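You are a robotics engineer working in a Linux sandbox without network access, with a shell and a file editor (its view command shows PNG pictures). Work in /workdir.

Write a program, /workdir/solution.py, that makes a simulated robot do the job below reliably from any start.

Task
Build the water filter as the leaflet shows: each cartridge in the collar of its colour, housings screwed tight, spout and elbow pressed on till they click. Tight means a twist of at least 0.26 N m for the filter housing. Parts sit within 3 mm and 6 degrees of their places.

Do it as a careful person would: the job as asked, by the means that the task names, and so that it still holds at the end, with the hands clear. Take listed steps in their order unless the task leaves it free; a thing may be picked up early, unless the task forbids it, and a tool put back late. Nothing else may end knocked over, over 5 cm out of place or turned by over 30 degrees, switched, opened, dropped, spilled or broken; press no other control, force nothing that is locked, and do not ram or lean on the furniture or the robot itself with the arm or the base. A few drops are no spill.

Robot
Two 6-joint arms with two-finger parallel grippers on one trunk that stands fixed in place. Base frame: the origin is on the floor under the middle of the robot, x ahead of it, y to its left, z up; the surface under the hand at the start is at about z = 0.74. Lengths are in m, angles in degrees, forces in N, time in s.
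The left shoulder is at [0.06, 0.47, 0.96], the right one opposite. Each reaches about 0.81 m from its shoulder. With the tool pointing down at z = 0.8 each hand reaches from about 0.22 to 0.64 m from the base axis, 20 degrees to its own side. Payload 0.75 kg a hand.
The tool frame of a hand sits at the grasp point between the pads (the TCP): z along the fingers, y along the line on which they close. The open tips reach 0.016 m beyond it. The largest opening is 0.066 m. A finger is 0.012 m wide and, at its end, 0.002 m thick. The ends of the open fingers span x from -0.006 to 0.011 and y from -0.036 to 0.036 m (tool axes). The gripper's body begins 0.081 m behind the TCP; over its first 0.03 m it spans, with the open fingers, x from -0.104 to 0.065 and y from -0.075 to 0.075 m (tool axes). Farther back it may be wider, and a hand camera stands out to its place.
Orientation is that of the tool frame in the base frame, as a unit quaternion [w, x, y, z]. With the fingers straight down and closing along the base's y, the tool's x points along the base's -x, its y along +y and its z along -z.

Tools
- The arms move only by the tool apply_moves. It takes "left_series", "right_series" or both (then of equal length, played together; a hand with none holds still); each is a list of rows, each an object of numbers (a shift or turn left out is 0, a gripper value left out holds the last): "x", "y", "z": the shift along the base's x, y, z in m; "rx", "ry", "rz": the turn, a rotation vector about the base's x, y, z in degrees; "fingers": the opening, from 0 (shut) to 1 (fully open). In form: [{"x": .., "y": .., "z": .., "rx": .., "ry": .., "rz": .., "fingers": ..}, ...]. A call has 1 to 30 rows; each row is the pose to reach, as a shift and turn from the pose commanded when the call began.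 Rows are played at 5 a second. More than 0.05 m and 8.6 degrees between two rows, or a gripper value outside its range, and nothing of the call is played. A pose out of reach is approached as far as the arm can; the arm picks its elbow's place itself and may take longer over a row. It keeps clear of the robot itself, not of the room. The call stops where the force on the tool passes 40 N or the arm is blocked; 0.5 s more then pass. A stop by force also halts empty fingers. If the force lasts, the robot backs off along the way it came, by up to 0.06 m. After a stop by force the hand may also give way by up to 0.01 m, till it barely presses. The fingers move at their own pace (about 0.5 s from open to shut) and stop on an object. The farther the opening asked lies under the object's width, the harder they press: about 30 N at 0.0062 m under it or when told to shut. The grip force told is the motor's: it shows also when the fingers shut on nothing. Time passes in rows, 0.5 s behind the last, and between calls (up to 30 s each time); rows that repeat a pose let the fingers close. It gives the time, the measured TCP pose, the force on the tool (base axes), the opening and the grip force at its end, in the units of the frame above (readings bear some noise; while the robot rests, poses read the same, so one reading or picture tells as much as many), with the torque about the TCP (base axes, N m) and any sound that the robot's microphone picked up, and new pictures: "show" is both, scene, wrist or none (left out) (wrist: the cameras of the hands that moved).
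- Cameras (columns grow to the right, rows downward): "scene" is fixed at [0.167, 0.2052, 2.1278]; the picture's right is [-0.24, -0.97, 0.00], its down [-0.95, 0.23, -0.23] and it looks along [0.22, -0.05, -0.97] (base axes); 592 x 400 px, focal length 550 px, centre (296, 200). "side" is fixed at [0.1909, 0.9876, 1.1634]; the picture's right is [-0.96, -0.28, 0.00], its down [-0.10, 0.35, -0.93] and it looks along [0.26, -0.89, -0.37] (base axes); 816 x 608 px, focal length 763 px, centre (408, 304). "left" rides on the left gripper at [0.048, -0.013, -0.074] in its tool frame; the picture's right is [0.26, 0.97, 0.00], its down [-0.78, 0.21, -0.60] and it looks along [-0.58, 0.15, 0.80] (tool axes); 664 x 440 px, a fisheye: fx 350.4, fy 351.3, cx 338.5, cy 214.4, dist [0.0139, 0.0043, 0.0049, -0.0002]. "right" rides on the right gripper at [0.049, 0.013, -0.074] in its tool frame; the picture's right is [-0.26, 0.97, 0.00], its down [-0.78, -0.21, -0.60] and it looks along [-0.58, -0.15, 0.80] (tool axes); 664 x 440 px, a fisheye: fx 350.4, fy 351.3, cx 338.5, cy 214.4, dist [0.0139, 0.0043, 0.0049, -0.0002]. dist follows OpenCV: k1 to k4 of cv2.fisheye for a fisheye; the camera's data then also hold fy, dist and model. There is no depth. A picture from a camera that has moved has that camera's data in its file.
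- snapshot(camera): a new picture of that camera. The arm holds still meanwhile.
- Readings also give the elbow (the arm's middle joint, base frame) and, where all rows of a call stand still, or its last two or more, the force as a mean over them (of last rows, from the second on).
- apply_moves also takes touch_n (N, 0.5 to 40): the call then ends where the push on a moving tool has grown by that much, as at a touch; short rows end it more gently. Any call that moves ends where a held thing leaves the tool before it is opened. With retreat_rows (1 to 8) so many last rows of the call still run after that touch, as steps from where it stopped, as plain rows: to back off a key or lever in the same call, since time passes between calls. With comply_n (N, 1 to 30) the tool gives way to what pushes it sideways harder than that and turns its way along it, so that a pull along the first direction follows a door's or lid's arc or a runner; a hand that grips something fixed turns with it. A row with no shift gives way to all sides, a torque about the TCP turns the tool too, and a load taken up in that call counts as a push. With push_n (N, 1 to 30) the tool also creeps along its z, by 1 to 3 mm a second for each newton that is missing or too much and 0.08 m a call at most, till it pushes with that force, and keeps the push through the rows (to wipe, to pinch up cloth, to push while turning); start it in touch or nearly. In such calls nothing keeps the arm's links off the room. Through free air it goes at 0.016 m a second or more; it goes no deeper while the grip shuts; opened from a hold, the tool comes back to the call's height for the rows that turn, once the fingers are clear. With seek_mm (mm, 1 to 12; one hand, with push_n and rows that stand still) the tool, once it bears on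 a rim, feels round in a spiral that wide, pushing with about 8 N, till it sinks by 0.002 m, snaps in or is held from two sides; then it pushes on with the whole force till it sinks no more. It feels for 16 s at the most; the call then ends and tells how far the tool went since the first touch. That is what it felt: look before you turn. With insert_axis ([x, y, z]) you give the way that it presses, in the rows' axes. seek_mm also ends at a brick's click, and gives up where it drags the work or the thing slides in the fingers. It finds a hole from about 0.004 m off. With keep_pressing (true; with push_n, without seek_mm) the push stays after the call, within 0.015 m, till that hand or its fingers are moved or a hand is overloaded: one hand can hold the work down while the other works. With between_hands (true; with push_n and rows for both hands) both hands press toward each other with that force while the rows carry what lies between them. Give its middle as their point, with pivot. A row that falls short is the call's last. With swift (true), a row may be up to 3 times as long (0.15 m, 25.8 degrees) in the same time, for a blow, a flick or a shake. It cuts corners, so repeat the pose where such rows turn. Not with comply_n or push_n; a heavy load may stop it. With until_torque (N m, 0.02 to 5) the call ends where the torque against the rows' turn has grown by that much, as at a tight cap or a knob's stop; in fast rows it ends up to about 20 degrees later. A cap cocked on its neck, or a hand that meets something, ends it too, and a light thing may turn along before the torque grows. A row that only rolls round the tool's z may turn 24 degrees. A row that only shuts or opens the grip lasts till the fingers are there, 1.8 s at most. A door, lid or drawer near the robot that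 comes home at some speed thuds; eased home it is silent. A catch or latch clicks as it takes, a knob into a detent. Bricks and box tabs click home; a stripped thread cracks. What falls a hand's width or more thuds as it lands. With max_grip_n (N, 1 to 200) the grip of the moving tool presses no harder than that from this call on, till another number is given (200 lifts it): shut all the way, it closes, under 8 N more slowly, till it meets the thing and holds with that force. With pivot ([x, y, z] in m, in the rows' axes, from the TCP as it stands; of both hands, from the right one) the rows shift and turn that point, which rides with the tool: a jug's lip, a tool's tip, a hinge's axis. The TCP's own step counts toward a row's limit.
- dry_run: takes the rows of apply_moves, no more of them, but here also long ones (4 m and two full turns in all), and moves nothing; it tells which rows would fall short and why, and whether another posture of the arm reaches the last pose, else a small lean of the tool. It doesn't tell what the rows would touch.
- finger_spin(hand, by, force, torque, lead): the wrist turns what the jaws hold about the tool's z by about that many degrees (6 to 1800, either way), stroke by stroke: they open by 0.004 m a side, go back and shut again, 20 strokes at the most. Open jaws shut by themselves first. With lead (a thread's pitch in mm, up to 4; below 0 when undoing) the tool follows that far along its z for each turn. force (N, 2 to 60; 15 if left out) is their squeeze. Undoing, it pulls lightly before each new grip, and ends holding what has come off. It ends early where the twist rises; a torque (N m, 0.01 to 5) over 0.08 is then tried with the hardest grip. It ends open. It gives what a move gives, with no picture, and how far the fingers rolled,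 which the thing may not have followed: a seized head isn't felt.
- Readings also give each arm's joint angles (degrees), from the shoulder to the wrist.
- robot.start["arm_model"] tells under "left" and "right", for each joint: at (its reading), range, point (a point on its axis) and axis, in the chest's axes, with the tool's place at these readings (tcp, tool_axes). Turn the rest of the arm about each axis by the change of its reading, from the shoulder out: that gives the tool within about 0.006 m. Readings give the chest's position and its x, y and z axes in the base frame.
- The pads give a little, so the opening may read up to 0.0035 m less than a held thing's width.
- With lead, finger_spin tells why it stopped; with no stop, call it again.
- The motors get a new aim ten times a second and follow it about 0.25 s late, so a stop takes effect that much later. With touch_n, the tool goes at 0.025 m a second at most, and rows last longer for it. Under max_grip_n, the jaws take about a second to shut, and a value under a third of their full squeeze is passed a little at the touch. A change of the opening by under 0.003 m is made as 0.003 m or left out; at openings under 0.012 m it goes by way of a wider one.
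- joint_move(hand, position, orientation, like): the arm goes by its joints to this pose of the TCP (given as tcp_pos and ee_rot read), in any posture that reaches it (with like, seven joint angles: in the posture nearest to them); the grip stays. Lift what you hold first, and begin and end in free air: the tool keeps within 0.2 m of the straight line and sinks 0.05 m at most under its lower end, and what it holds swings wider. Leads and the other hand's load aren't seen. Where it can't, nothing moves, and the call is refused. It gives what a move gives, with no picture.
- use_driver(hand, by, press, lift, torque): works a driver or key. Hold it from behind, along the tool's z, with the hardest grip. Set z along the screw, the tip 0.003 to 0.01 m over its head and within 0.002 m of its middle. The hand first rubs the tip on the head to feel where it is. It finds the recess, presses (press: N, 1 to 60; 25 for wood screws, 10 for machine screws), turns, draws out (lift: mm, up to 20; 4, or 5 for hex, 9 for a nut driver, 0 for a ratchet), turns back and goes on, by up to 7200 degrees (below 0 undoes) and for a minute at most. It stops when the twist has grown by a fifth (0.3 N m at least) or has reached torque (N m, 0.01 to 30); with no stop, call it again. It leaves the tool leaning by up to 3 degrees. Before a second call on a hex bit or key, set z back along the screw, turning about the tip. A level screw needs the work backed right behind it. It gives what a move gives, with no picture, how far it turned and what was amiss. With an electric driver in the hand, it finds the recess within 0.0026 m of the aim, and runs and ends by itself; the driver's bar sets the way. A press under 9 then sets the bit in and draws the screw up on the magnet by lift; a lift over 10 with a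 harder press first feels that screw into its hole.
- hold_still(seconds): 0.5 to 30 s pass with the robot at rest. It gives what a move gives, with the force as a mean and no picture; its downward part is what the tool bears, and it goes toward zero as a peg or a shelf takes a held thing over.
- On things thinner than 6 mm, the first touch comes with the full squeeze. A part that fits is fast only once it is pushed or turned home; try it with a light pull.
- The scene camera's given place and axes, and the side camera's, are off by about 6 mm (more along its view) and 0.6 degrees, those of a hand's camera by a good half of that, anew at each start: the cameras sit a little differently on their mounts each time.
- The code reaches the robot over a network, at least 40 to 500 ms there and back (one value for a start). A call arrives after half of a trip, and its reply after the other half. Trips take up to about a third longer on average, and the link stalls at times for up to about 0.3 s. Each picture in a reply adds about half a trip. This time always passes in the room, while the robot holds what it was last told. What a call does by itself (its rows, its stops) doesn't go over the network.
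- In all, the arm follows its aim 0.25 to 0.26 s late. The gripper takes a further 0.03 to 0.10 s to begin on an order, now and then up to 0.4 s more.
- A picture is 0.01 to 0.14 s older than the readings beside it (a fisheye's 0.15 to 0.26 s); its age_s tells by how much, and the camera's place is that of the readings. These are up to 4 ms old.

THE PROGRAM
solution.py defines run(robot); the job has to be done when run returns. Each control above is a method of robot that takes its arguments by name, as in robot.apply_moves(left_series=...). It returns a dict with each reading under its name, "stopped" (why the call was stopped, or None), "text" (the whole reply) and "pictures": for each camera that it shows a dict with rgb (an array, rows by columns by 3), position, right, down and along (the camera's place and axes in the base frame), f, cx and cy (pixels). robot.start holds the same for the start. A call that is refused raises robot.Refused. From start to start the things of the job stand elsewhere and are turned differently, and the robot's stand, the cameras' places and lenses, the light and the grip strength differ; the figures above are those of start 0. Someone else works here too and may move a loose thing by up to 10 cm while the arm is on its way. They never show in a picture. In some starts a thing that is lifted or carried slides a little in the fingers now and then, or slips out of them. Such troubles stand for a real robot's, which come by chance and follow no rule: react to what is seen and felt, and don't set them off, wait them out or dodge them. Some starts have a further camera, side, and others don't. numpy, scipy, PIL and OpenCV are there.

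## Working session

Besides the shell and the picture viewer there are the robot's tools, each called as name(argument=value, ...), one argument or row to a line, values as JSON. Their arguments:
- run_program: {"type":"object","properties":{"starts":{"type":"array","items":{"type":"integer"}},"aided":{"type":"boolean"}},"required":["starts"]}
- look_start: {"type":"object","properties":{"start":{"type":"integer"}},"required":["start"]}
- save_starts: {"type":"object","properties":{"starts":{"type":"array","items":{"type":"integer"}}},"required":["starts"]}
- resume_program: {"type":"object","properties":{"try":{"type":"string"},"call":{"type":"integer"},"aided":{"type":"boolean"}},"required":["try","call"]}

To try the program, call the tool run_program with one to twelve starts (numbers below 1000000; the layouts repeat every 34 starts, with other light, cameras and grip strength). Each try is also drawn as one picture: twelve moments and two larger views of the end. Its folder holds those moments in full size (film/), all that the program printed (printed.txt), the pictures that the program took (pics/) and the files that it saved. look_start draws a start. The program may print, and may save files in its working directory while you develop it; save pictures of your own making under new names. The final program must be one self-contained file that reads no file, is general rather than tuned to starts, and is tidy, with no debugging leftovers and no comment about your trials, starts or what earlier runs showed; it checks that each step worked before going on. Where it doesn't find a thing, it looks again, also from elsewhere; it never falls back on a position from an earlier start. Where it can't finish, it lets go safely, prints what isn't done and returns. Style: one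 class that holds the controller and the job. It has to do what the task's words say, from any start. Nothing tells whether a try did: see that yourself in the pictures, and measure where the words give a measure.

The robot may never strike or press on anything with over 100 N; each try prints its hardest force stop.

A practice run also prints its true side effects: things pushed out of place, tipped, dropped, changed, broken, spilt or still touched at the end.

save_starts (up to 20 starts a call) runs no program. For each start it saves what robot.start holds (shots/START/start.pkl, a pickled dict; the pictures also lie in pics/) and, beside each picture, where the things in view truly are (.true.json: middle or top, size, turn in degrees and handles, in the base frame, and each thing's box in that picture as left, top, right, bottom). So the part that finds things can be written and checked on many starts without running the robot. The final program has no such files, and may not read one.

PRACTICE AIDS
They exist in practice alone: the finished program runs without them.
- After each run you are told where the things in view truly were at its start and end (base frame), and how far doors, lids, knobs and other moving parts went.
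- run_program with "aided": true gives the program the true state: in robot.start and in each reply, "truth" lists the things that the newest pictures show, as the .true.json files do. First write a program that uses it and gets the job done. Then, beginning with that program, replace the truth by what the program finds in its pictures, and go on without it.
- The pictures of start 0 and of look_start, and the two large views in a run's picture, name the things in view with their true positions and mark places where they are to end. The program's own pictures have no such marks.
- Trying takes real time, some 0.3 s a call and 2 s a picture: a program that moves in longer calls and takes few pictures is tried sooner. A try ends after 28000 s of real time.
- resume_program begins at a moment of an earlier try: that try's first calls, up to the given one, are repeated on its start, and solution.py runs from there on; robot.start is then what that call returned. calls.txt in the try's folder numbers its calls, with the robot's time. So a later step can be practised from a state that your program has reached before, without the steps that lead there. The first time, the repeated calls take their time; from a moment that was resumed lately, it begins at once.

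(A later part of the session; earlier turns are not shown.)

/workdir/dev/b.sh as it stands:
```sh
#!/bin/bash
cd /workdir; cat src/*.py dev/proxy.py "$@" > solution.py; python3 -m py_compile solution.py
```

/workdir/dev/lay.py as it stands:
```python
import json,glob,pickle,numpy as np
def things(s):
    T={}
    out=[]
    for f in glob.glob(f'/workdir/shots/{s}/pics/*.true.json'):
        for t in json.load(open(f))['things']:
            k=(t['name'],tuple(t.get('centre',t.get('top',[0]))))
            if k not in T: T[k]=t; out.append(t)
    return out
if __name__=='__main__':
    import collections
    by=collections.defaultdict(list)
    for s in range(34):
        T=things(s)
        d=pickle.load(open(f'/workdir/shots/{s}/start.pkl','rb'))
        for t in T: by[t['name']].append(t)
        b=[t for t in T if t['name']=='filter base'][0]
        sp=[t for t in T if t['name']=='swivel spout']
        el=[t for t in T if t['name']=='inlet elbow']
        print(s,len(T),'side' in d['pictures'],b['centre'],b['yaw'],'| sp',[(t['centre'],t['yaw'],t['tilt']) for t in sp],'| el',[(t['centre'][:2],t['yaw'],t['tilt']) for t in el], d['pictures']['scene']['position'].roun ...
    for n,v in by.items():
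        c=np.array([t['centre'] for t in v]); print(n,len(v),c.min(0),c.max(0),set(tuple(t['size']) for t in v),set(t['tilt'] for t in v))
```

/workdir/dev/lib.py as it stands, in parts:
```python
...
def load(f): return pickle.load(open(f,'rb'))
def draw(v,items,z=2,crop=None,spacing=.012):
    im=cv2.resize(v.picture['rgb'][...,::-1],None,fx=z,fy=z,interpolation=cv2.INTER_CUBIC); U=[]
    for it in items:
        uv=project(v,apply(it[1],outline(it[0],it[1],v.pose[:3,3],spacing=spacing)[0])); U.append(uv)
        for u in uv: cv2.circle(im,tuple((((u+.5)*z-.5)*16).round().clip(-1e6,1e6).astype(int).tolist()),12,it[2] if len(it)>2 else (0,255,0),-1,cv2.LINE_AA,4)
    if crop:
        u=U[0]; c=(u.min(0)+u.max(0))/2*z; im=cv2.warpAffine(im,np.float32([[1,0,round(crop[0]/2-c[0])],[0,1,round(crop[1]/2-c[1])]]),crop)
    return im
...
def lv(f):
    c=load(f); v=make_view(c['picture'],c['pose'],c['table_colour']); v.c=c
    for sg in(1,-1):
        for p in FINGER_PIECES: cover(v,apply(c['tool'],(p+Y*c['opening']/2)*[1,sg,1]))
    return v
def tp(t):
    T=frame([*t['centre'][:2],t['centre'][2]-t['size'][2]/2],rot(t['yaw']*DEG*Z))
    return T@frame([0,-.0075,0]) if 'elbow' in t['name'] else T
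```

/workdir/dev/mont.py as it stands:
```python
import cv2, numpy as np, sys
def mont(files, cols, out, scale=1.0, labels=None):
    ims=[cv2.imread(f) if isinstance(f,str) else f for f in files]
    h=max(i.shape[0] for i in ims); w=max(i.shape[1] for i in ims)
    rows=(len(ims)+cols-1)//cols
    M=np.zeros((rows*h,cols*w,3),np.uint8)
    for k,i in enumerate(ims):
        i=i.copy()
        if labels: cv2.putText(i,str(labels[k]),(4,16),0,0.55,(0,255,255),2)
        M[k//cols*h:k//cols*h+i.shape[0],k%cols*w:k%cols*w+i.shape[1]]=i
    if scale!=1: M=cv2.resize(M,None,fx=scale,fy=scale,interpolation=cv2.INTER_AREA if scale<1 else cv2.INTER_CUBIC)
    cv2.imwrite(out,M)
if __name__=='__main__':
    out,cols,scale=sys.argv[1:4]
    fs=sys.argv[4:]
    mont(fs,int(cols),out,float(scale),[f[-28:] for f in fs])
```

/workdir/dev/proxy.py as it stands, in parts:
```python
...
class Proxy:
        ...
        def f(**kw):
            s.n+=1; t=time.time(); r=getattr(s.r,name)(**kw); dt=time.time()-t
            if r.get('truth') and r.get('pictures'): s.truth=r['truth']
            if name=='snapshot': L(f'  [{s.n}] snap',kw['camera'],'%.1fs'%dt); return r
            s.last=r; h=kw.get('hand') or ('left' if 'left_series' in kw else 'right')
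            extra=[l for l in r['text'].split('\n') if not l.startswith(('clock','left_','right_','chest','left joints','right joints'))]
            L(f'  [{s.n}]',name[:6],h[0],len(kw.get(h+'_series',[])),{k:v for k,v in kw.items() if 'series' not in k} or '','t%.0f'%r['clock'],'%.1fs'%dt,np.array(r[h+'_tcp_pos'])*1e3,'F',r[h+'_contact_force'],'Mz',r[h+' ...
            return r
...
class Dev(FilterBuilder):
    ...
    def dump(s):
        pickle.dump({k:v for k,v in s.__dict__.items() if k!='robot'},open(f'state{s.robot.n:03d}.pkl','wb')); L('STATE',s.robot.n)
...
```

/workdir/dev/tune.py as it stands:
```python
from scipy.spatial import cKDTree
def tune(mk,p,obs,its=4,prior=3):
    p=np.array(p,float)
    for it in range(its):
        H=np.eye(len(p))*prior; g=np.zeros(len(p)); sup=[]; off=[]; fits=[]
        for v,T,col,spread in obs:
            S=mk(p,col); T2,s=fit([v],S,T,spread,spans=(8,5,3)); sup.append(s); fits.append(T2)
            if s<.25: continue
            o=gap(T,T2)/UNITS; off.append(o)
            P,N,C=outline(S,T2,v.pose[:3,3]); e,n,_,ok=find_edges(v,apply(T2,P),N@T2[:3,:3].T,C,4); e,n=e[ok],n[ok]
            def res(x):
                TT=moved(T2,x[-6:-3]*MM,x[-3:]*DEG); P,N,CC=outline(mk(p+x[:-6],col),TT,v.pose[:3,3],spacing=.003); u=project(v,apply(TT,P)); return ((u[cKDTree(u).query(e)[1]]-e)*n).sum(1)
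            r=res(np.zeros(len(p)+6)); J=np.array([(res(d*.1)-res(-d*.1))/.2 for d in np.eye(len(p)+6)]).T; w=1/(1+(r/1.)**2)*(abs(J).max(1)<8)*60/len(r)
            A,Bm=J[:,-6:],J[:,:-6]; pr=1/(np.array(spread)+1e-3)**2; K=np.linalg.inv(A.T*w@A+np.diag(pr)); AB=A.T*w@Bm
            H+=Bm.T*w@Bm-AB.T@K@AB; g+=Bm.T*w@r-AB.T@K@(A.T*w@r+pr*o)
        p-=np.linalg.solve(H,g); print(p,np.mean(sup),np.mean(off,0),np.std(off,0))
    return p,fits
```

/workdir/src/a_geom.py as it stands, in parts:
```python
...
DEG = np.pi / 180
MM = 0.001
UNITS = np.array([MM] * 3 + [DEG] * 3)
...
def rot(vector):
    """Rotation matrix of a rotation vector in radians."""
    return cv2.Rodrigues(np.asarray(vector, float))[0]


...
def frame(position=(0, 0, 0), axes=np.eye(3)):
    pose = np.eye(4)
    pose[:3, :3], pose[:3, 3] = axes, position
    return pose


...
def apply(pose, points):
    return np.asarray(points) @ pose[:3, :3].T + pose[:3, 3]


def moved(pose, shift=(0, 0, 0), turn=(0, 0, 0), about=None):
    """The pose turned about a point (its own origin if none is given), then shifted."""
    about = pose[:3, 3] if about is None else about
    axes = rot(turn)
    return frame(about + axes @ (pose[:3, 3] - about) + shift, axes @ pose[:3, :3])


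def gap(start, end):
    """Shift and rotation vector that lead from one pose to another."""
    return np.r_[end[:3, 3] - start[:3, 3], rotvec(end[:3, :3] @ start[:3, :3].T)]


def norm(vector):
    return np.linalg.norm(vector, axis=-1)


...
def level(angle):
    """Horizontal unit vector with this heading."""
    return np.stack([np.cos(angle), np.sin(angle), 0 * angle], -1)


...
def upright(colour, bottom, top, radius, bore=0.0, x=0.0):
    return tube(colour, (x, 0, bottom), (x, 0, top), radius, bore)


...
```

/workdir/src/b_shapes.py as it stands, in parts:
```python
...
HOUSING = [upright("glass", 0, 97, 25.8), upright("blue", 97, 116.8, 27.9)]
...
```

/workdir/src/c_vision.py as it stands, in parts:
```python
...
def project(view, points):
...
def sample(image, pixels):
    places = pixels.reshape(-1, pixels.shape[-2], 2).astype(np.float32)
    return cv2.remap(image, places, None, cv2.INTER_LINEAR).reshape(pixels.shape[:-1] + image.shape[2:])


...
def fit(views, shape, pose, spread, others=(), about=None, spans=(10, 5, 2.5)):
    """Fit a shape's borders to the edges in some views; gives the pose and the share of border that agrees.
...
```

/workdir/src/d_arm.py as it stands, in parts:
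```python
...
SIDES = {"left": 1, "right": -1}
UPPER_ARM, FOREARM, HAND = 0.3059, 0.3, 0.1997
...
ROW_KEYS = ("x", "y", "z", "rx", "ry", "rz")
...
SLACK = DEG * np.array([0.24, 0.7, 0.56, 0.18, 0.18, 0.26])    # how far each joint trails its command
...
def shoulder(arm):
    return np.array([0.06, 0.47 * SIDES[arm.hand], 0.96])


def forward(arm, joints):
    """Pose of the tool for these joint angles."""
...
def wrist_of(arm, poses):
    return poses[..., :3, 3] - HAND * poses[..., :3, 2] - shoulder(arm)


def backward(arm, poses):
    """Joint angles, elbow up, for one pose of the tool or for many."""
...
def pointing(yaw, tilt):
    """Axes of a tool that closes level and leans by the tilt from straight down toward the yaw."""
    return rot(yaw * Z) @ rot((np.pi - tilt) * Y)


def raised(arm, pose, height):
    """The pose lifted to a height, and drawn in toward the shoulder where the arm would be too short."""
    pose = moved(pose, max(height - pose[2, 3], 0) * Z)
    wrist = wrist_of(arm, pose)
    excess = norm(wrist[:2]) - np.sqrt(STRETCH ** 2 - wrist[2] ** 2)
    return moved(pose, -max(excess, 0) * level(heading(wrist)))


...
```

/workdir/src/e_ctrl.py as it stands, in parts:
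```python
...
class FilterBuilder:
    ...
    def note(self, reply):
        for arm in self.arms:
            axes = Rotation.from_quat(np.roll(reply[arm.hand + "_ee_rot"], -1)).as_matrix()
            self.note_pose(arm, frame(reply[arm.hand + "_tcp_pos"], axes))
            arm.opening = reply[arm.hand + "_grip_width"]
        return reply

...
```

View /workdir/dev/a.png

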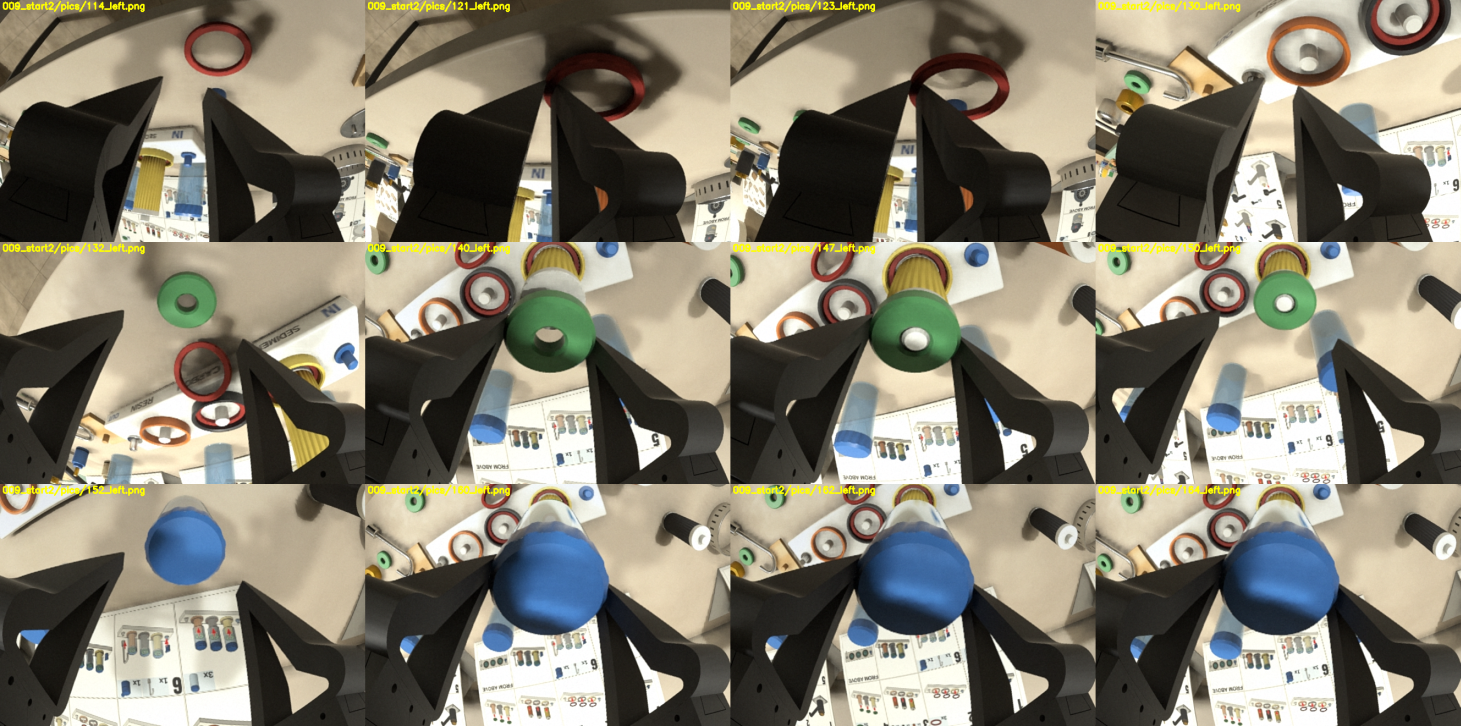

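```bash
cd /workdir && cat > dev/x3.py <<'EOF'
def run(robot):
    j=Dev(Proxy(robot)); D=[]; rng=np.random.default_rng(int(robot.start['left_tcp_pos'][0]*1e4)); C=[a.pose for a in j.arms]
    def mv(tag,T,step):
        G=[gap(c,t) for c,t in zip(C,T)]; n=int(max(max(norm(g[:3])/step,norm(g[3:])/DEG/7) for g in G))+1
        P=[[moved(c,g[:3]*k/n,g[3:]*k/n) for k in list(range(1,n+1))+[n]] for c,g in zip(C,G)]
        r=j.note(j.robot.apply_moves(**{a.hand+'_series':[dict(zip(ROW_KEYS,(gap(c,p)/[1,1,1,DEG,DEG,DEG]).tolist())) for p in ps] for a,c,ps in zip(j.arms,C,P)}))
        C[:]=T; D.append((tag,P,[a.read for a in j.arms],{k:v for k,v in r.items() if k!='pictures'}))
    def pose(a,r,z,t,y,dy):
        A=pointing(y+dy,t); return frame(shoulder(a)+r*level(y)+z*Z+HAND*A[:,2],A)
    for k in range(12):
        r=rng.uniform(.33,.58); t=rng.uniform(0,35)*DEG*(r-.25)/.33; y=rng.uniform(-15,15)*DEG; dy=rng.uniform(-40,40)*DEG
        T=[pose(a,r,.14,t,y-SIDES[a.hand]*15*DEG,dy) for a in j.arms]
        mv('far',[raised(a,p,p[2,3]+.08) for a,p in zip(j.arms,T)],.045); mv('down',T,.03); mv('d2',[moved(p,-.03*Z) for p in T],.015); mv('up',T,.015)
    pickle.dump(D,open('D.pkl','wb'))
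EOF
dev/b.sh dev/x3.py
cat > dev/t16.py <<'EOF'
exec(open('/workdir/dev/lib.py').read())
A=[SimpleNamespace(hand=h) for h in SIDES]; f=lambda v,p:' '.join(('%.'+str(p)+'f')%x for x in v)
D=load(sorted(glob.glob('runs/*/D.pkl'))[-1]); a=A[0]
for tag,P,Q,r in D:
    c=backward(a,np.array(P[0])); print(tag,'r%.2f'%norm(wrist_of(a,P[0][-1])),''.join('+' if x>0 else '-' for x in c[-1]-c[-3]),f((c[-1]-Q[0])/DEG,2),'|',f(gap(P[0][-1],forward(a,Q[0]))/UNITS,1),'reach' in r['text'])
EOF
```

```text
(no output)
```

run_program(
  starts=[2,5],
  aided=true,
)

```text
start 2: the program ran to its end; ended at 89 s after 48 calls; force stops 0; side effects: none; picture: runs/010_start2/film.png
truly, at the start (base frame, m): filter base middle [0.459, 0.104, 0.763], turned -88.0 degrees; housing seal middle [0.341, 0.406, 0.743], turned -105.0 degrees; sediment cartridge middle [0.568, 0.318, 0.795], turned 88.0 degrees; centring ring middle [0.343, 0.137, 0.746], turned -102.0 degrees; housing seal middle [0.324, 0.237, 0.743], turned -84.0 degrees; carbon cartridge middle [0.551, 0.399, 0.795], turned -113.0 degrees; centring ring middle [0.329, -0.042, 0.746], turned 153.0 degrees; housing seal middle [0.289, 0.325, 0.743], turned -88.0 degrees; resin cartridge middle [0.436, 0.317, 0.795], turned -106.0 degrees; centring ring middle [0.384, -0.214, 0.746], turned -116.0 degrees; filter housing middle [0.576, 0.214, 0.798], turned -114.0 degrees; filter housing middle [0.619, 0.019, 0.798], turned -121.0 degrees; filter housing middle [0.571, -0.21, 0.798], turned 109.0 degrees; inlet elbow middle [0.355, 0.314, 0.755], turned -53.0 degrees; swivel spout middle [0.381, -0.178, 0.752], turned 77.0 degrees; knurled clamp nut middle [0.393, -0.285, 0.753], turned -90.0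 degrees
truly, at the end (base frame, m): filter base middle [0.459, 0.104, 0.763], turned -88.0 degrees; housing seal middle [0.341, 0.406, 0.743], turned -105.0 degrees; sediment cartridge middle [0.568, 0.318, 0.795], turned 88.0 degrees; centring ring middle [0.343, 0.137, 0.746], turned -102.0 degrees; housing seal middle [0.324, 0.237, 0.743], turned -84.0 degrees; carbon cartridge middle [0.551, 0.399, 0.795], turned -113.0 degrees; centring ring middle [0.329, -0.042, 0.746], turned 153.0 degrees; housing seal middle [0.289, 0.325, 0.743], turned -88.0 degrees; resin cartridge middle [0.436, 0.317, 0.795], turned -106.0 degrees; centring ring middle [0.384, -0.214, 0.746], turned -116.0 degrees; filter housing middle [0.576, 0.214, 0.798], turned -114.0 degrees; filter housing middle [0.619, 0.019, 0.798], turned -121.0 degrees; filter housing middle [0.571, -0.21, 0.798], turned 109.0 degrees; inlet elbow middle [0.355, 0.314, 0.755], turned -53.0 degrees; swivel spout middle [0.381, -0.178, 0.752], turned 77.0 degrees; worn cartridge middle [0.588, -0.285, 0.776], turned -90.0 degrees

start 5: the program ran to its end; ended at 76 s after 48 calls; force stops 0; side effects: none; picture: runs/010_start5/film.png
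truly, at the start (base frame, m): filter base middle [0.448, 0.178, 0.763], turned -89.0 degrees; housing seal middle [0.445, 0.42, 0.743], turned 46.0 degrees; sediment cartridge middle [0.625, 0.319, 0.795], turned 157.0 degrees; centring ring middle [0.324, -0.172, 0.746], turned 160.0 degrees; housing seal middle [0.294, 0.291, 0.743], turned 176.0 degrees; carbon cartridge middle [0.609, 0.413, 0.795], turned -30.0 degrees; centring ring middle [0.338, 0.074, 0.746], turned -108.0 degrees; housing seal middle [0.334, 0.208, 0.743], turned 118.0 degrees; resin cartridge middle [0.539, 0.407, 0.795], turned -74.0 degrees; centring ring middle [0.342, -0.068, 0.746], turned 53.0 degrees; filter housing middle [0.585, 0.227, 0.798], turned -125.0 degrees; filter housing middle [0.592, 0.083, 0.798], turned -81.0 degrees; filter housing middle [0.556, -0.039, 0.798], turned -26.0 degrees; inlet elbow middle [0.343, 0.399, 0.755], turned -10.0 degrees; swivel spout middle [0.374, -0.062, 0.749], turned 45.0 degrees; spout holder middle [0.448, -0.068, 0.751], turned -90.0 degrees
truly, at the end (base frame, m): filter base middle [0.448, 0.178, 0.763], turned -89.0 degrees; housing seal middle [0.445, 0.42, 0.743], turned 46.0 degrees; sediment cartridge middle [0.625, 0.319, 0.795], turned 157.0 degrees; centring ring middle [0.324, -0.172, 0.746], turned 160.0 degrees; housing seal middle [0.294, 0.291, 0.743], turned 176.0 degrees; carbon cartridge middle [0.609, 0.413, 0.795], turned -30.0 degrees; centring ring middle [0.338, 0.074, 0.746], turned -108.0 degrees; housing seal middle [0.334, 0.208, 0.743], turned 118.0 degrees; resin cartridge middle [0.539, 0.407, 0.795], turned -74.0 degrees; centring ring middle [0.342, -0.068, 0.746], turned 53.0 degrees; filter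 housing middle [0.585, 0.227, 0.798], turned -125.0 degrees; filter housing middle [0.592, 0.083, 0.798], turned -81.0 degrees; filter housing middle [0.556, -0.039, 0.798], turned -26.0 degrees; inlet elbow middle [0.343, 0.399, 0.755], turned -10.0 degrees; swivel spout middle [0.374, -0.062, 0.749], turned 45.0 degrees; worn cartridge middle [0.588, -0.235, 0.776], turned -90.0 degrees
```

```bash
cd /workdir && python3 dev/t16.py
```

```text
far r0.45 +++--+ -0.43 0.56 0.15 1.39 -0.52 -0.96 | -1.7 -0.6 4.7 -1.1 0.2 -0.2 False
down r0.41 -+++-- -0.34 0.41 0.48 1.42 -0.60 -1.09 | 0.6 -1.5 5.2 -1.1 0.1 -0.1 False
d2 r0.40 -+++-- -0.34 0.67 -0.25 1.73 -0.11 -1.54 | -1.5 -1.2 3.7 -1.2 0.1 -0.2 False
up r0.41 ----++ -0.37 -0.52 -1.40 1.61 0.23 -1.47 | -8.1 1.3 -11.1 -0.5 1.9 -0.3 False
far r0.51 -+-+++ -0.87 -0.13 -0.15 1.34 -1.23 -0.42 | -3.5 4.0 -1.7 -0.6 1.9 0.6 False
down r0.48 -++--+ -0.84 -0.19 0.88 1.30 -1.38 -0.66 | 0.8 2.3 2.9 -0.8 1.1 0.6 False
d2 r0.47 -++--+ -0.89 0.01 0.73 1.47 -1.45 -0.88 | 0.3 2.5 3.6 -0.9 1.2 0.6 False
up r0.48 ---++- -0.86 -1.56 -0.02 1.32 -1.31 -0.77 | -4.9 4.8 -12.3 0.0 3.1 0.6 False
far r0.54 -+-++- -0.54 -0.13 -0.46 1.19 -0.51 -0.81 | -2.3 2.6 -4.3 -0.3 1.4 -0.2 False
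down r0.51 -++--+ -0.48 0.16 0.23 1.23 -0.68 -0.67 | -0.3 1.2 2.5 -0.8 0.7 0.2 False
d2 r0.50 -++--+ -0.46 0.31 0.20 1.18 -0.92 -0.84 | -0.8 1.5 3.4 -0.6 0.8 0.0 False
up r0.51 ---++- -0.52 -0.91 -1.38 1.45 -0.11 -1.20 | -6.7 4.5 -16.4 0.2 2.5 -0.2 False
far r0.41 +-++++ -0.52 -0.80 0.86 1.45 -1.41 -0.58 | -0.8 -1.3 -0.5 -0.8 1.8 0.2 False
down r0.38 -++--+ -0.47 0.18 0.71 1.34 -1.43 -1.20 | -0.6 -0.9 4.5 -0.9 0.9 -0.1 False
d2 r0.37 -++--+ -0.43 0.54 0.45 1.41 -1.53 -1.15 | -1.7 -0.7 5.4 -0.9 0.9 0.0 False
up r0.38 ---++- -0.51 -0.62 -0.31 1.61 -1.38 -1.55 | -7.2 1.3 -5.2 -0.4 2.6 -0.3 False
far r0.47 ++-++- -0.21 0.46 -1.00 1.26 -0.07 -0.98 | -5.4 -1.3 -2.0 -0.9 0.9 -0.5 False
down r0.44 -+++-- -0.28 0.73 -0.34 1.27 -0.21 -1.00 | -2.2 -1.1 3.8 -1.0 0.1 -0.2 False
d2 r0.43 -+++-- -0.33 0.86 -0.12 1.35 -0.56 -1.18 | -1.6 -0.9 5.8 -1.0 0.1 -0.2 False
up r0.44 ----++ -0.33 -0.57 -0.87 1.32 -0.34 -1.08 | -6.9 0.3 -8.8 -0.6 2.0 -0.2 False
far r0.46 ----++ -1.03 -0.73 -0.67 1.49 -0.83 -1.13 | -3.3 5.1 -9.3 -0.1 2.5 0.2 False
down r0.43 -++--+ -0.98 0.47 0.04 1.67 -0.94 -1.58 | -0.6 3.2 3.7 -1.0 0.9 0.1 False
d2 r0.42 -++--+ -0.96 0.82 -0.21 1.77 -0.82 -1.74 | -0.9 3.3 5.1 -1.1 0.7 0.1 False
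up r0.43 ---++- -0.94 -0.84 -0.82 1.84 -0.62 -2.05 | -5.6 5.1 -10.4 -0.2 2.5 -0.3 False
far r0.45 +---++ -0.72 -1.11 0.14 1.20 -1.63 -0.86 | -3.7 2.4 -7.6 -0.3 2.7 -0.0 False
down r0.41 -++--+ -0.69 0.37 0.72 1.40 -1.66 -1.38 | -0.5 0.9 6.1 -1.0 0.7 -0.2 False
d2 r0.40 -++--+ -0.64 0.37 0.67 1.45 -1.61 -1.21 | -0.2 0.5 5.7 -1.0 0.7 0.0 False
up r0.41 ---++- -0.66 -0.85 -0.33 1.53 -1.27 -1.54 | -6.4 2.2 -7.9 -0.5 2.5 -0.3 False
far r0.43 +--++- -0.31 -0.33 -0.78 1.04 -0.19 -1.30 | -4.6 -0.2 -6.5 -0.6 1.5 -0.7 False
down r0.39 -+++-- -0.26 0.98 -0.33 1.13 -0.13 -1.44 | -1.9 -1.1 4.8 -1.0 -0.3 -0.6 False
d2 r0.39 -+++-- -0.25 0.91 -0.22 1.20 -0.17 -1.45 | -1.1 -1.3 4.9 -1.0 -0.3 -0.5 False
up r0.39 ----++ -0.28 -0.29 -1.01 0.91 -0.07 -1.09 | -6.8 0.9 -6.9 -0.4 1.5 -0.4 False
far r0.43 +---++ -0.32 -0.82 -0.10 1.23 -1.07 -0.59 | -4.0 -1.3 -6.2 -0.8 2.1 -0.0 False
down r0.40 -++--+ -0.39 0.56 0.25 1.43 -1.09 -1.27 | -1.7 -1.3 5.0 -1.1 0.4 -0.3 False
d2 r0.39 -++--+ -0.54 0.53 0.22 1.54 -1.05 -1.60 | -1.2 -0.4 4.6 -1.1 0.4 -0.3 False
up r0.40 ---++- -0.56 -0.60 -0.67 1.56 -0.91 -1.92 | -7.6 0.4 -7.3 -0.9 2.2 -0.6 False
far r0.57 ++--+- -0.22 -0.49 -0.21 1.28 -0.83 -1.02 | -3.1 -1.5 -6.8 -0.7 1.4 -0.9 False
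down r0.54 -++--+ -0.23 -0.34 0.81 1.43 -1.31 -0.63 | -1.0 -2.0 0.9 -1.1 0.8 -0.4 False
d2 r0.53 -++--+ -0.20 -0.10 0.49 1.47 -1.26 -0.73 | -1.8 -2.2 1.4 -1.1 0.8 -0.4 False
up r0.54 ---++- -0.22 -1.56 -0.67 1.63 -0.95 -1.29 | -7.2 -1.6 -20.8 -0.7 3.0 -0.8 False
far r0.52 +--++- 0.05 -0.65 -1.33 0.78 0.71 -0.56 | -2.9 -3.1 -12.9 -0.7 1.3 -0.6 False
down r0.49 -+++-- 0.13 1.10 -1.00 0.72 0.68 -0.68 | -1.9 -3.4 4.1 -0.6 -0.7 -0.6 False
d2 r0.48 -+++-- 0.10 1.02 -0.97 0.74 0.74 -0.77 | -1.5 -3.2 3.8 -0.6 -0.7 -0.6 False
up r0.49 ----++ 0.12 -0.38 -1.87 0.43 0.84 -0.02 | -7.5 -2.4 -12.9 -0.4 1.4 -0.1 False
far r0.51 -+--++ -0.50 -0.68 -1.42 0.92 -0.00 -0.42 | -5.1 3.0 -14.4 -0.2 2.2 0.2 False
down r0.48 -+++-- -0.46 0.74 -0.57 1.05 -0.05 -0.66 | -2.1 1.7 3.2 -0.8 0.1 0.2 False
d2 r0.47 -+++-- -0.45 0.57 -0.27 1.14 -0.18 -0.89 | -1.0 1.3 3.4 -0.8 0.1 0.1 False
up r0.48 ----++ -0.46 -0.71 -1.57 1.15 0.31 -0.70 | -7.6 3.0 -14.8 -0.3 2.1 0.2 False
```

```bash
cd /workdir && cat > dev/t16.py <<'EOF'
exec(open('/workdir/dev/lib.py').read())
A=[SimpleNamespace(hand=h) for h in SIDES]; f=lambda v,p:' '.join(('%.'+str(p)+'f')%x for x in v)
for fn in glob.glob('runs/010*/D.pkl'):
  D=load(fn)
  for k,a in enumerate(A):
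    def sim(x):
        out=[]; q=None; S=[]
        for tag,P,Q,r in D:
            Ps=np.array(P[k]); Ps[:,:3,3]+=x[:3]*MM; Ps[:,:3,:3]=Ps[:,:3,:3]@rot(x[3:6]*DEG); cs=backward(a,Ps)
            if q is not None:
                for c in cs:
                    w=x[6:12]*DEG; w[1]+=x[12]*DEG*(np.sin(c[1])-.5); c=c+np.r_[0,x[13]+x[14]*(np.sin(c[1])-.5),x[15],0,0,0]*DEG; q=np.clip(q,c-w,c+w)
                out.append((Q[k]-q)/DEG); S.append(gap(forward(a,q),forward(a,Q[k]))/UNITS)
            q=Q[k]
        return np.array(out),np.array(S)
    r=least_squares(lambda x:np.r_[sim(x)[0].ravel(),x[12:]*.1],np.r_[np.zeros(6),SLACK/DEG,0,0,0,0]); o,S=sim(r.x); print(r.x,'\n  ',o.std(0),S.std(0))
    for i in range(4): print('     ',D[i+1][0],S[i::4].mean(0),S[i::4].std(0))
EOF
python3 dev/t16.py
```

```text
[ 0.32  0.09  6.8   1.07 -0.66 -0.03  0.25  0.61  0.55  0.17  0.13  0.32  0.33  0.86  0.95  0.67] 
   [0.09 0.14 0.25 0.14 0.19 0.21] [0.78 0.65 0.9  0.11 0.12 0.13]
      down [-0.07 -0.29 -0.19 -0.01  0.01 -0.04] [0.9  0.53 0.69 0.07 0.1  0.16]
      d2 [ 0.06 -0.09  0.3  -0.04 -0.02 -0.01] [0.45 0.48 0.64 0.13 0.1  0.1 ]
      up [ 0.36  0.25 -0.08  0.05 -0.04  0.03] [0.73 0.48 0.97 0.07 0.12 0.12]
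      far [-0.21  0.12 -0.19  0.03  0.05  0.02] [0.84 0.89 1.13 0.14 0.12 0.11]
[ 0.51  0.57  9.71 -1.06 -0.75 -0.01  0.24  0.67  0.46  0.11  0.12  0.36  0.45  0.91  0.98  0.64] 
   [0.09 0.12 0.24 0.12 0.25 0.17] [0.64 0.7  0.92 0.12 0.12 0.13]
      down [ 0.02 -0.17 -0.    0.03  0.01 -0.03] [0.63 0.78 1.1  0.14 0.11 0.17]
      d2 [ 0.05  0.08  0.1   0.03 -0.02 -0.03] [0.36 0.32 0.48 0.11 0.11 0.1 ]
      up [ 0.18  0.13  0.01  0.03 -0.04 -0.05] [0.44 0.33 0.76 0.07 0.1  0.09]
      far [-0.3  -0.25 -0.26 -0.02  0.09 -0.04] [0.93 1.04 1.15 0.12 0.14 0.15]
[ 0.82 -0.15  7.91  1.04 -0.62  0.04  0.2   0.7   0.4   0.18  0.09  0.35  0.19  0.75  1.11  0.77] 
   [0.08 0.2  0.37 0.12 0.28 0.16] [0.52 0.61 1.   0.09 0.17 0.16]
      down [ 0.03  0.05  0.44 -0.09 -0.05  0.09] [0.47 0.58 0.8  0.08 0.15 0.17]
      d2 [ 0.01 -0.13  0.22 -0.1  -0.05  0.02] [0.36 0.52 0.48 0.1  0.14 0.17]
      up [-0.04 -0.16 -0.46 -0.07  0.    0.07] [0.66 0.43 1.21 0.08 0.15 0.13]
      far [ 0.04 -0.15 -0.46 -0.08  0.09  0.07] [0.54 0.82 1.03 0.11 0.19 0.16]
[ 0.53  1.01  8.04 -0.75 -0.95  0.06  0.22  0.66  0.42  0.15  0.12  0.29  0.46  1.06  1.06  0.58] 
   [0.08 0.17 0.3  0.12 0.26 0.16] [0.71 0.64 1.43 0.11 0.2  0.11]
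      down [ 0.45  0.24  0.97  0.06 -0.13 -0.01] [0.42 0.36 0.94 0.09 0.12 0.12]
      d2 [ 0.56  0.03  0.7   0.05 -0.12 -0.06] [0.62 0.49 0.48 0.07 0.13 0.1 ]
      up [-0.28 -0.15 -1.43 -0.04  0.12 -0.06] [0.6  0.36 1.38 0.12 0.16 0.07]
      far [-0.28 -0.12 -1.    0.06  0.12  0.01] [0.68 1.06 0.86 0.12 0.2  0.12]
```

```bash
cd /workdir && cat > dev/t18.py <<'EOF'
exec(open('/workdir/dev/lib.py').read())
A=[SimpleNamespace(hand=h) for h in SIDES]; DD=[(load(fn),k) for fn in glob.glob('runs/010*/D.pkl') for k in(0,1)]
def lever(j):
    _,lean,bend,twist,pitch,_=j; f=lean+bend
    hand=np.cos(f)*np.cos(pitch)-np.sin(f)*np.sin(pitch)*np.cos(twist)
    return np.sin(lean),np.cos(f),hand
def sim(x,mask):
    out=[];S=[]; p=x[12:]*mask
    for n,(D,k) in enumerate(DD):
        a=A[k]; q=None; P0=D[0][1][k]; g=gap(P0[0],P0[1]); C0=moved(P0[0],-g[:3],-g[3:]); R=C0[:3,:3].T@pointing(0,0)
        for tag,P,Q,r in D:
            Ps=np.array(P[k]); Ps[:,:3,3]+=x[3*n:3*n+3]*MM; Ps[:,:3,:3]=Ps[:,:3,:3]@R; cs=backward(a,Ps)
            if q is not None:
                for c in cs:
                    u,f,h=lever(c); sag=np.r_[0,p[6]*u+p[7]*f+p[8]*h,p[9]*f+p[10]*h,0,p[11]*h,0]; w=(p[:6]+[0,p[12]*u,p[13]*h,0,p[14]*abs(h),0])*DEG
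                    q=np.clip(q,c+sag*DEG-w,c+sag*DEG+w)
                out.append((Q[k]-q)/DEG); S.append(gap(forward(a,q),forward(a,Q[k]))/UNITS)
            q=Q[k]
    return np.array(out),np.array(S)
for mask in(np.ones(15),np.r_[np.ones(13),0,0]):
    def res(x): o,S=sim(x,mask); return np.r_[o.ravel()*3,S[:,:3].ravel(),x[12:]*.3]
    r=least_squares(res,np.r_[[0,0,8]*4,SLACK/DEG,1,.4,0,.65,0,0,.3,0,0],ftol=1e-4); o,S=sim(r.x,mask); print(r.x[:12],'\n',r.x[12:],'\n  ',o.std(0),S.std(0))
EOF
python3 dev/t18.py
```

```text
[ 0.76  0.12  7.    0.84 -0.35  9.55  0.87  0.3   8.36  1.05  0.8   7.04] 
 [0.21 0.42 0.42 0.15 0.1  0.35 1.   0.37 0.15 0.73 0.06 0.23 0.47 0.34 0.09] 
   [0.08 0.17 0.31 0.14 0.26 0.28] [0.62 0.7  0.91 0.13 0.13 0.26]
[ 0.76  0.12  7.01  0.85 -0.35  9.55  0.87  0.29  8.36  1.05  0.8   7.03] 
 [0.21 0.4  0.48 0.15 0.12 0.35 1.01 0.36 0.14 0.74 0.02 0.23 0.51 0.   0.  ] 
   [0.08 0.17 0.31 0.14 0.26 0.28] [0.64 0.7  0.93 0.13 0.13 0.26]
```

```bash
cd /workdir && cat > dev/t17.py <<'EOF'
exec(open('/workdir/dev/lib.py').read()); exec(open('/workdir/dev/tune.py').read())
ims=[]
for n in('036','043','034'):
    v=lv(f'runs/009_start2/v{n}.pkl'); t=[t for t in v.c['truth'] if t['name']=='filter housing'][0]; P=tp(t)
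    if n=='043': P=v.c['tool']@v.c['grip']
    Q,s=fit([v],HOUSING[1:],P,[2,2,2,.1,.1,0]); print(s,gap(P,Q)/UNITS)
    ims.append(draw(v,[(HOUSING,Q)],{'036':3,'043':2.3,'034':3.4}[n],(530,660),.025))
mont(ims,3,'dev/a.png')
EOF
python3 dev/t17.py
```

```text
0.7523809523809524 [-0.42  0.23 -3.02 -0.   -0.02 -0.  ]
0.5670103092783505 [ 3.09 -0.57 -3.35 -0.1   0.05  0.  ]
0.7586206896551724 [-0.11  0.02 -2.38  0.01  0.    0.  ]
```

View /workdir/dev/a.png

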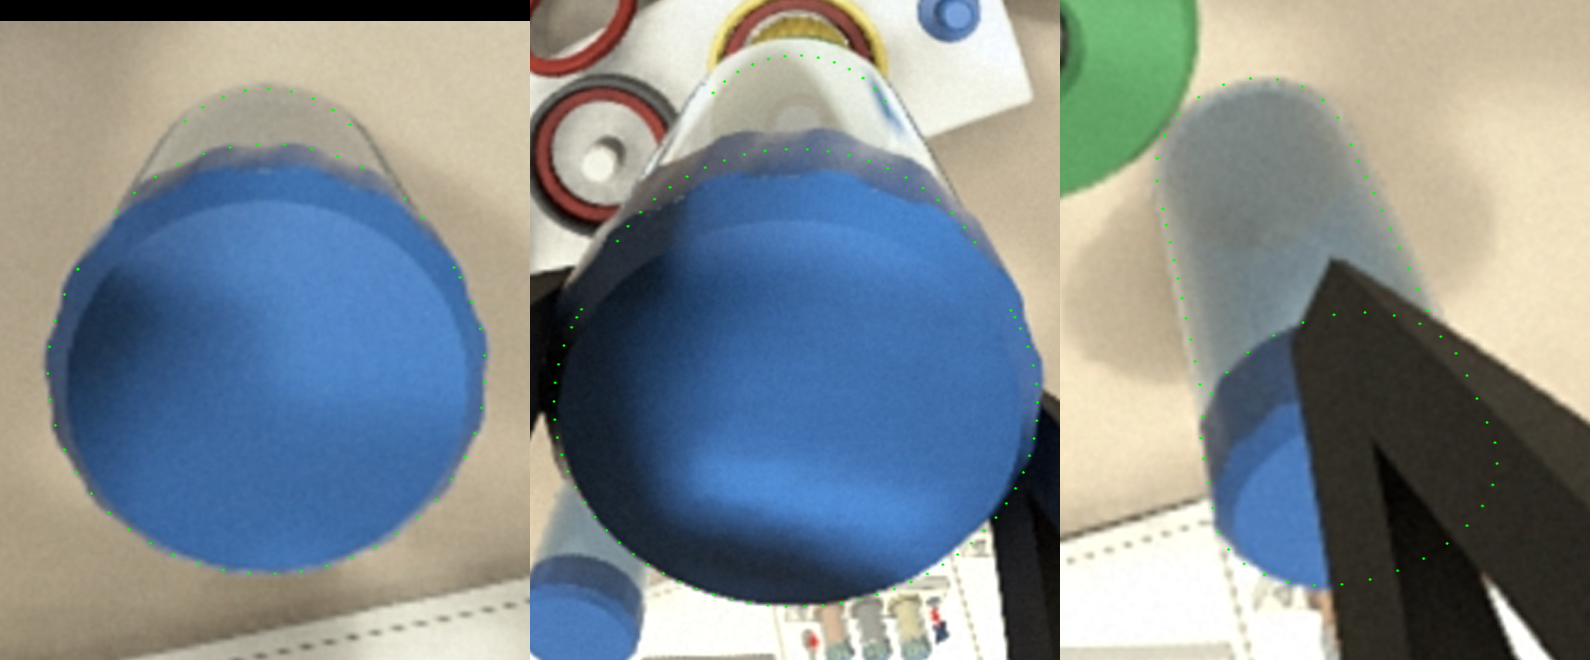

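```bash
cd /workdir && sed -i 's/^PALE = .*/PALE = ("white", "grey", "glass", "chrome", "plain", "nothing")/' src/c_vision.py && cat > dev/t17.py <<'EOF'
exec(open('/workdir/dev/lib.py').read()); exec(open('/workdir/dev/tune.py').read())
V=[lv(f) for f in sorted(glob.glob('runs/00[79]_start2/v*.pkl'))]; ims=[]
for name,mk,p0,far in(('filter housing',lambda p,c:[upright('glass',0,p[0],p[1]),upright('blue',p[0],p[2],p[3]),upright('blue',p[2],117,p[4])],[97,27.3,113,27.9,25],.27),
   ('centring ring',lambda p,c:[upright('green',p[0],12-p[0],p[1],p[2]),upright('green',0,12,p[3],p[4])],[1.5,23,7.5,21.5,8.5],.2)):
    obs=[]
    for v in V:
        for t in v.c['truth']:
            if t['name']==name and t['tilt']<=1:
                P=tp(t); P[2,3]+=.0005*(name[0]=='f')
                if norm(P[:3,3]-v.pose[:3,3])<far and sample(v.open,project(v,apply(P,[[0,0,.0],[0,0,t['size'][2]]]))).min()>.99: obs.append((v,P,0,[1,1,1,.3,.3,0]))
    p,F=tune(mk,p0,obs); print(len(obs)); k=np.argsort([norm(o[1][:3,3]-o[0].pose[:3,3]) for o in obs])
    for i in k[:5]: print('   ',gap(obs[i][1],F[i])/UNITS); ims.append(draw(obs[i][0],[(mk(p,0),F[i])],1.3,(310,360),.03))
mont(ims,5,'dev/a.png')
EOF
python3 dev/t17.py
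```

```text
[ 96.3   27.63 112.73  28.06  25.33] 0.7128406877849325 [-0.85  0.28 -0.53  0.44 -0.15  0.  ] [0.24 0.33 1.16 0.45 0.8  0.  ]
[ 95.44  27.52 112.43  28.05  25.36] 0.7733894184027216 [-0.02  0.6  -0.92  0.54 -0.39  0.  ] [0.46 0.95 1.18 0.65 0.97 0.  ]
[ 94.85  27.67 112.25  28.19  25.27] 0.8016751117734723 [-0.3   0.5  -0.48  0.37 -0.35  0.  ] [0.27 0.74 1.26 0.51 0.63 0.  ]
[ 94.16  27.72 112.05  28.28  25.26] 0.8017860965837844 [-0.12  0.51 -0.61  0.3  -0.21  0.  ] [0.28 0.81 1.09 0.37 0.47 0.  ]
3
    [-0.42 -0.33  0.25  0.02  0.24 -0.  ]
    [-0.19  0.27  0.07  0.05 -0.    0.  ]
    [ 0.24  1.6  -2.14  0.82 -0.86 -0.  ]
[ 1.49 22.68  7.46 21.31  8.64] 0.6603464495084004 [ 1.32 -0.29 -2.01  0.01 -0.01  0.  ] [0.2  0.35 0.27 0.09 0.14 0.  ]
[ 1.52 22.6   7.44 21.21  8.58] 0.6705640850377692 [ 0.64  0.03 -0.7  -0.    0.04  0.  ] [0.21 0.43 0.4  0.08 0.11 0.  ]
[ 1.58 22.57  7.41 21.11  8.71] 0.6612097981138229 [ 0.44  0.12 -0.3  -0.01  0.03  0.  ] [0.21 0.46 0.48 0.07 0.11 0.  ]
[ 1.59 22.55  7.39 21.09  8.68] 0.6710532574730678 [ 0.34  0.16 -0.06 -0.    0.01  0.  ] [0.19 0.47 0.5  0.07 0.1  0.  ]
5
    [ 0.61  0.35 -0.83 -0.08 -0.1   0.  ]
    [ 0.4  -0.32 -0.16 -0.    0.02  0.  ]
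    [ 0.1  -0.22  0.31  0.1   0.18  0.  ]
    [ 0.23  0.84  0.43 -0.03 -0.05 -0.  ]
    [0. 0. 0. 0. 0. 0.]
```

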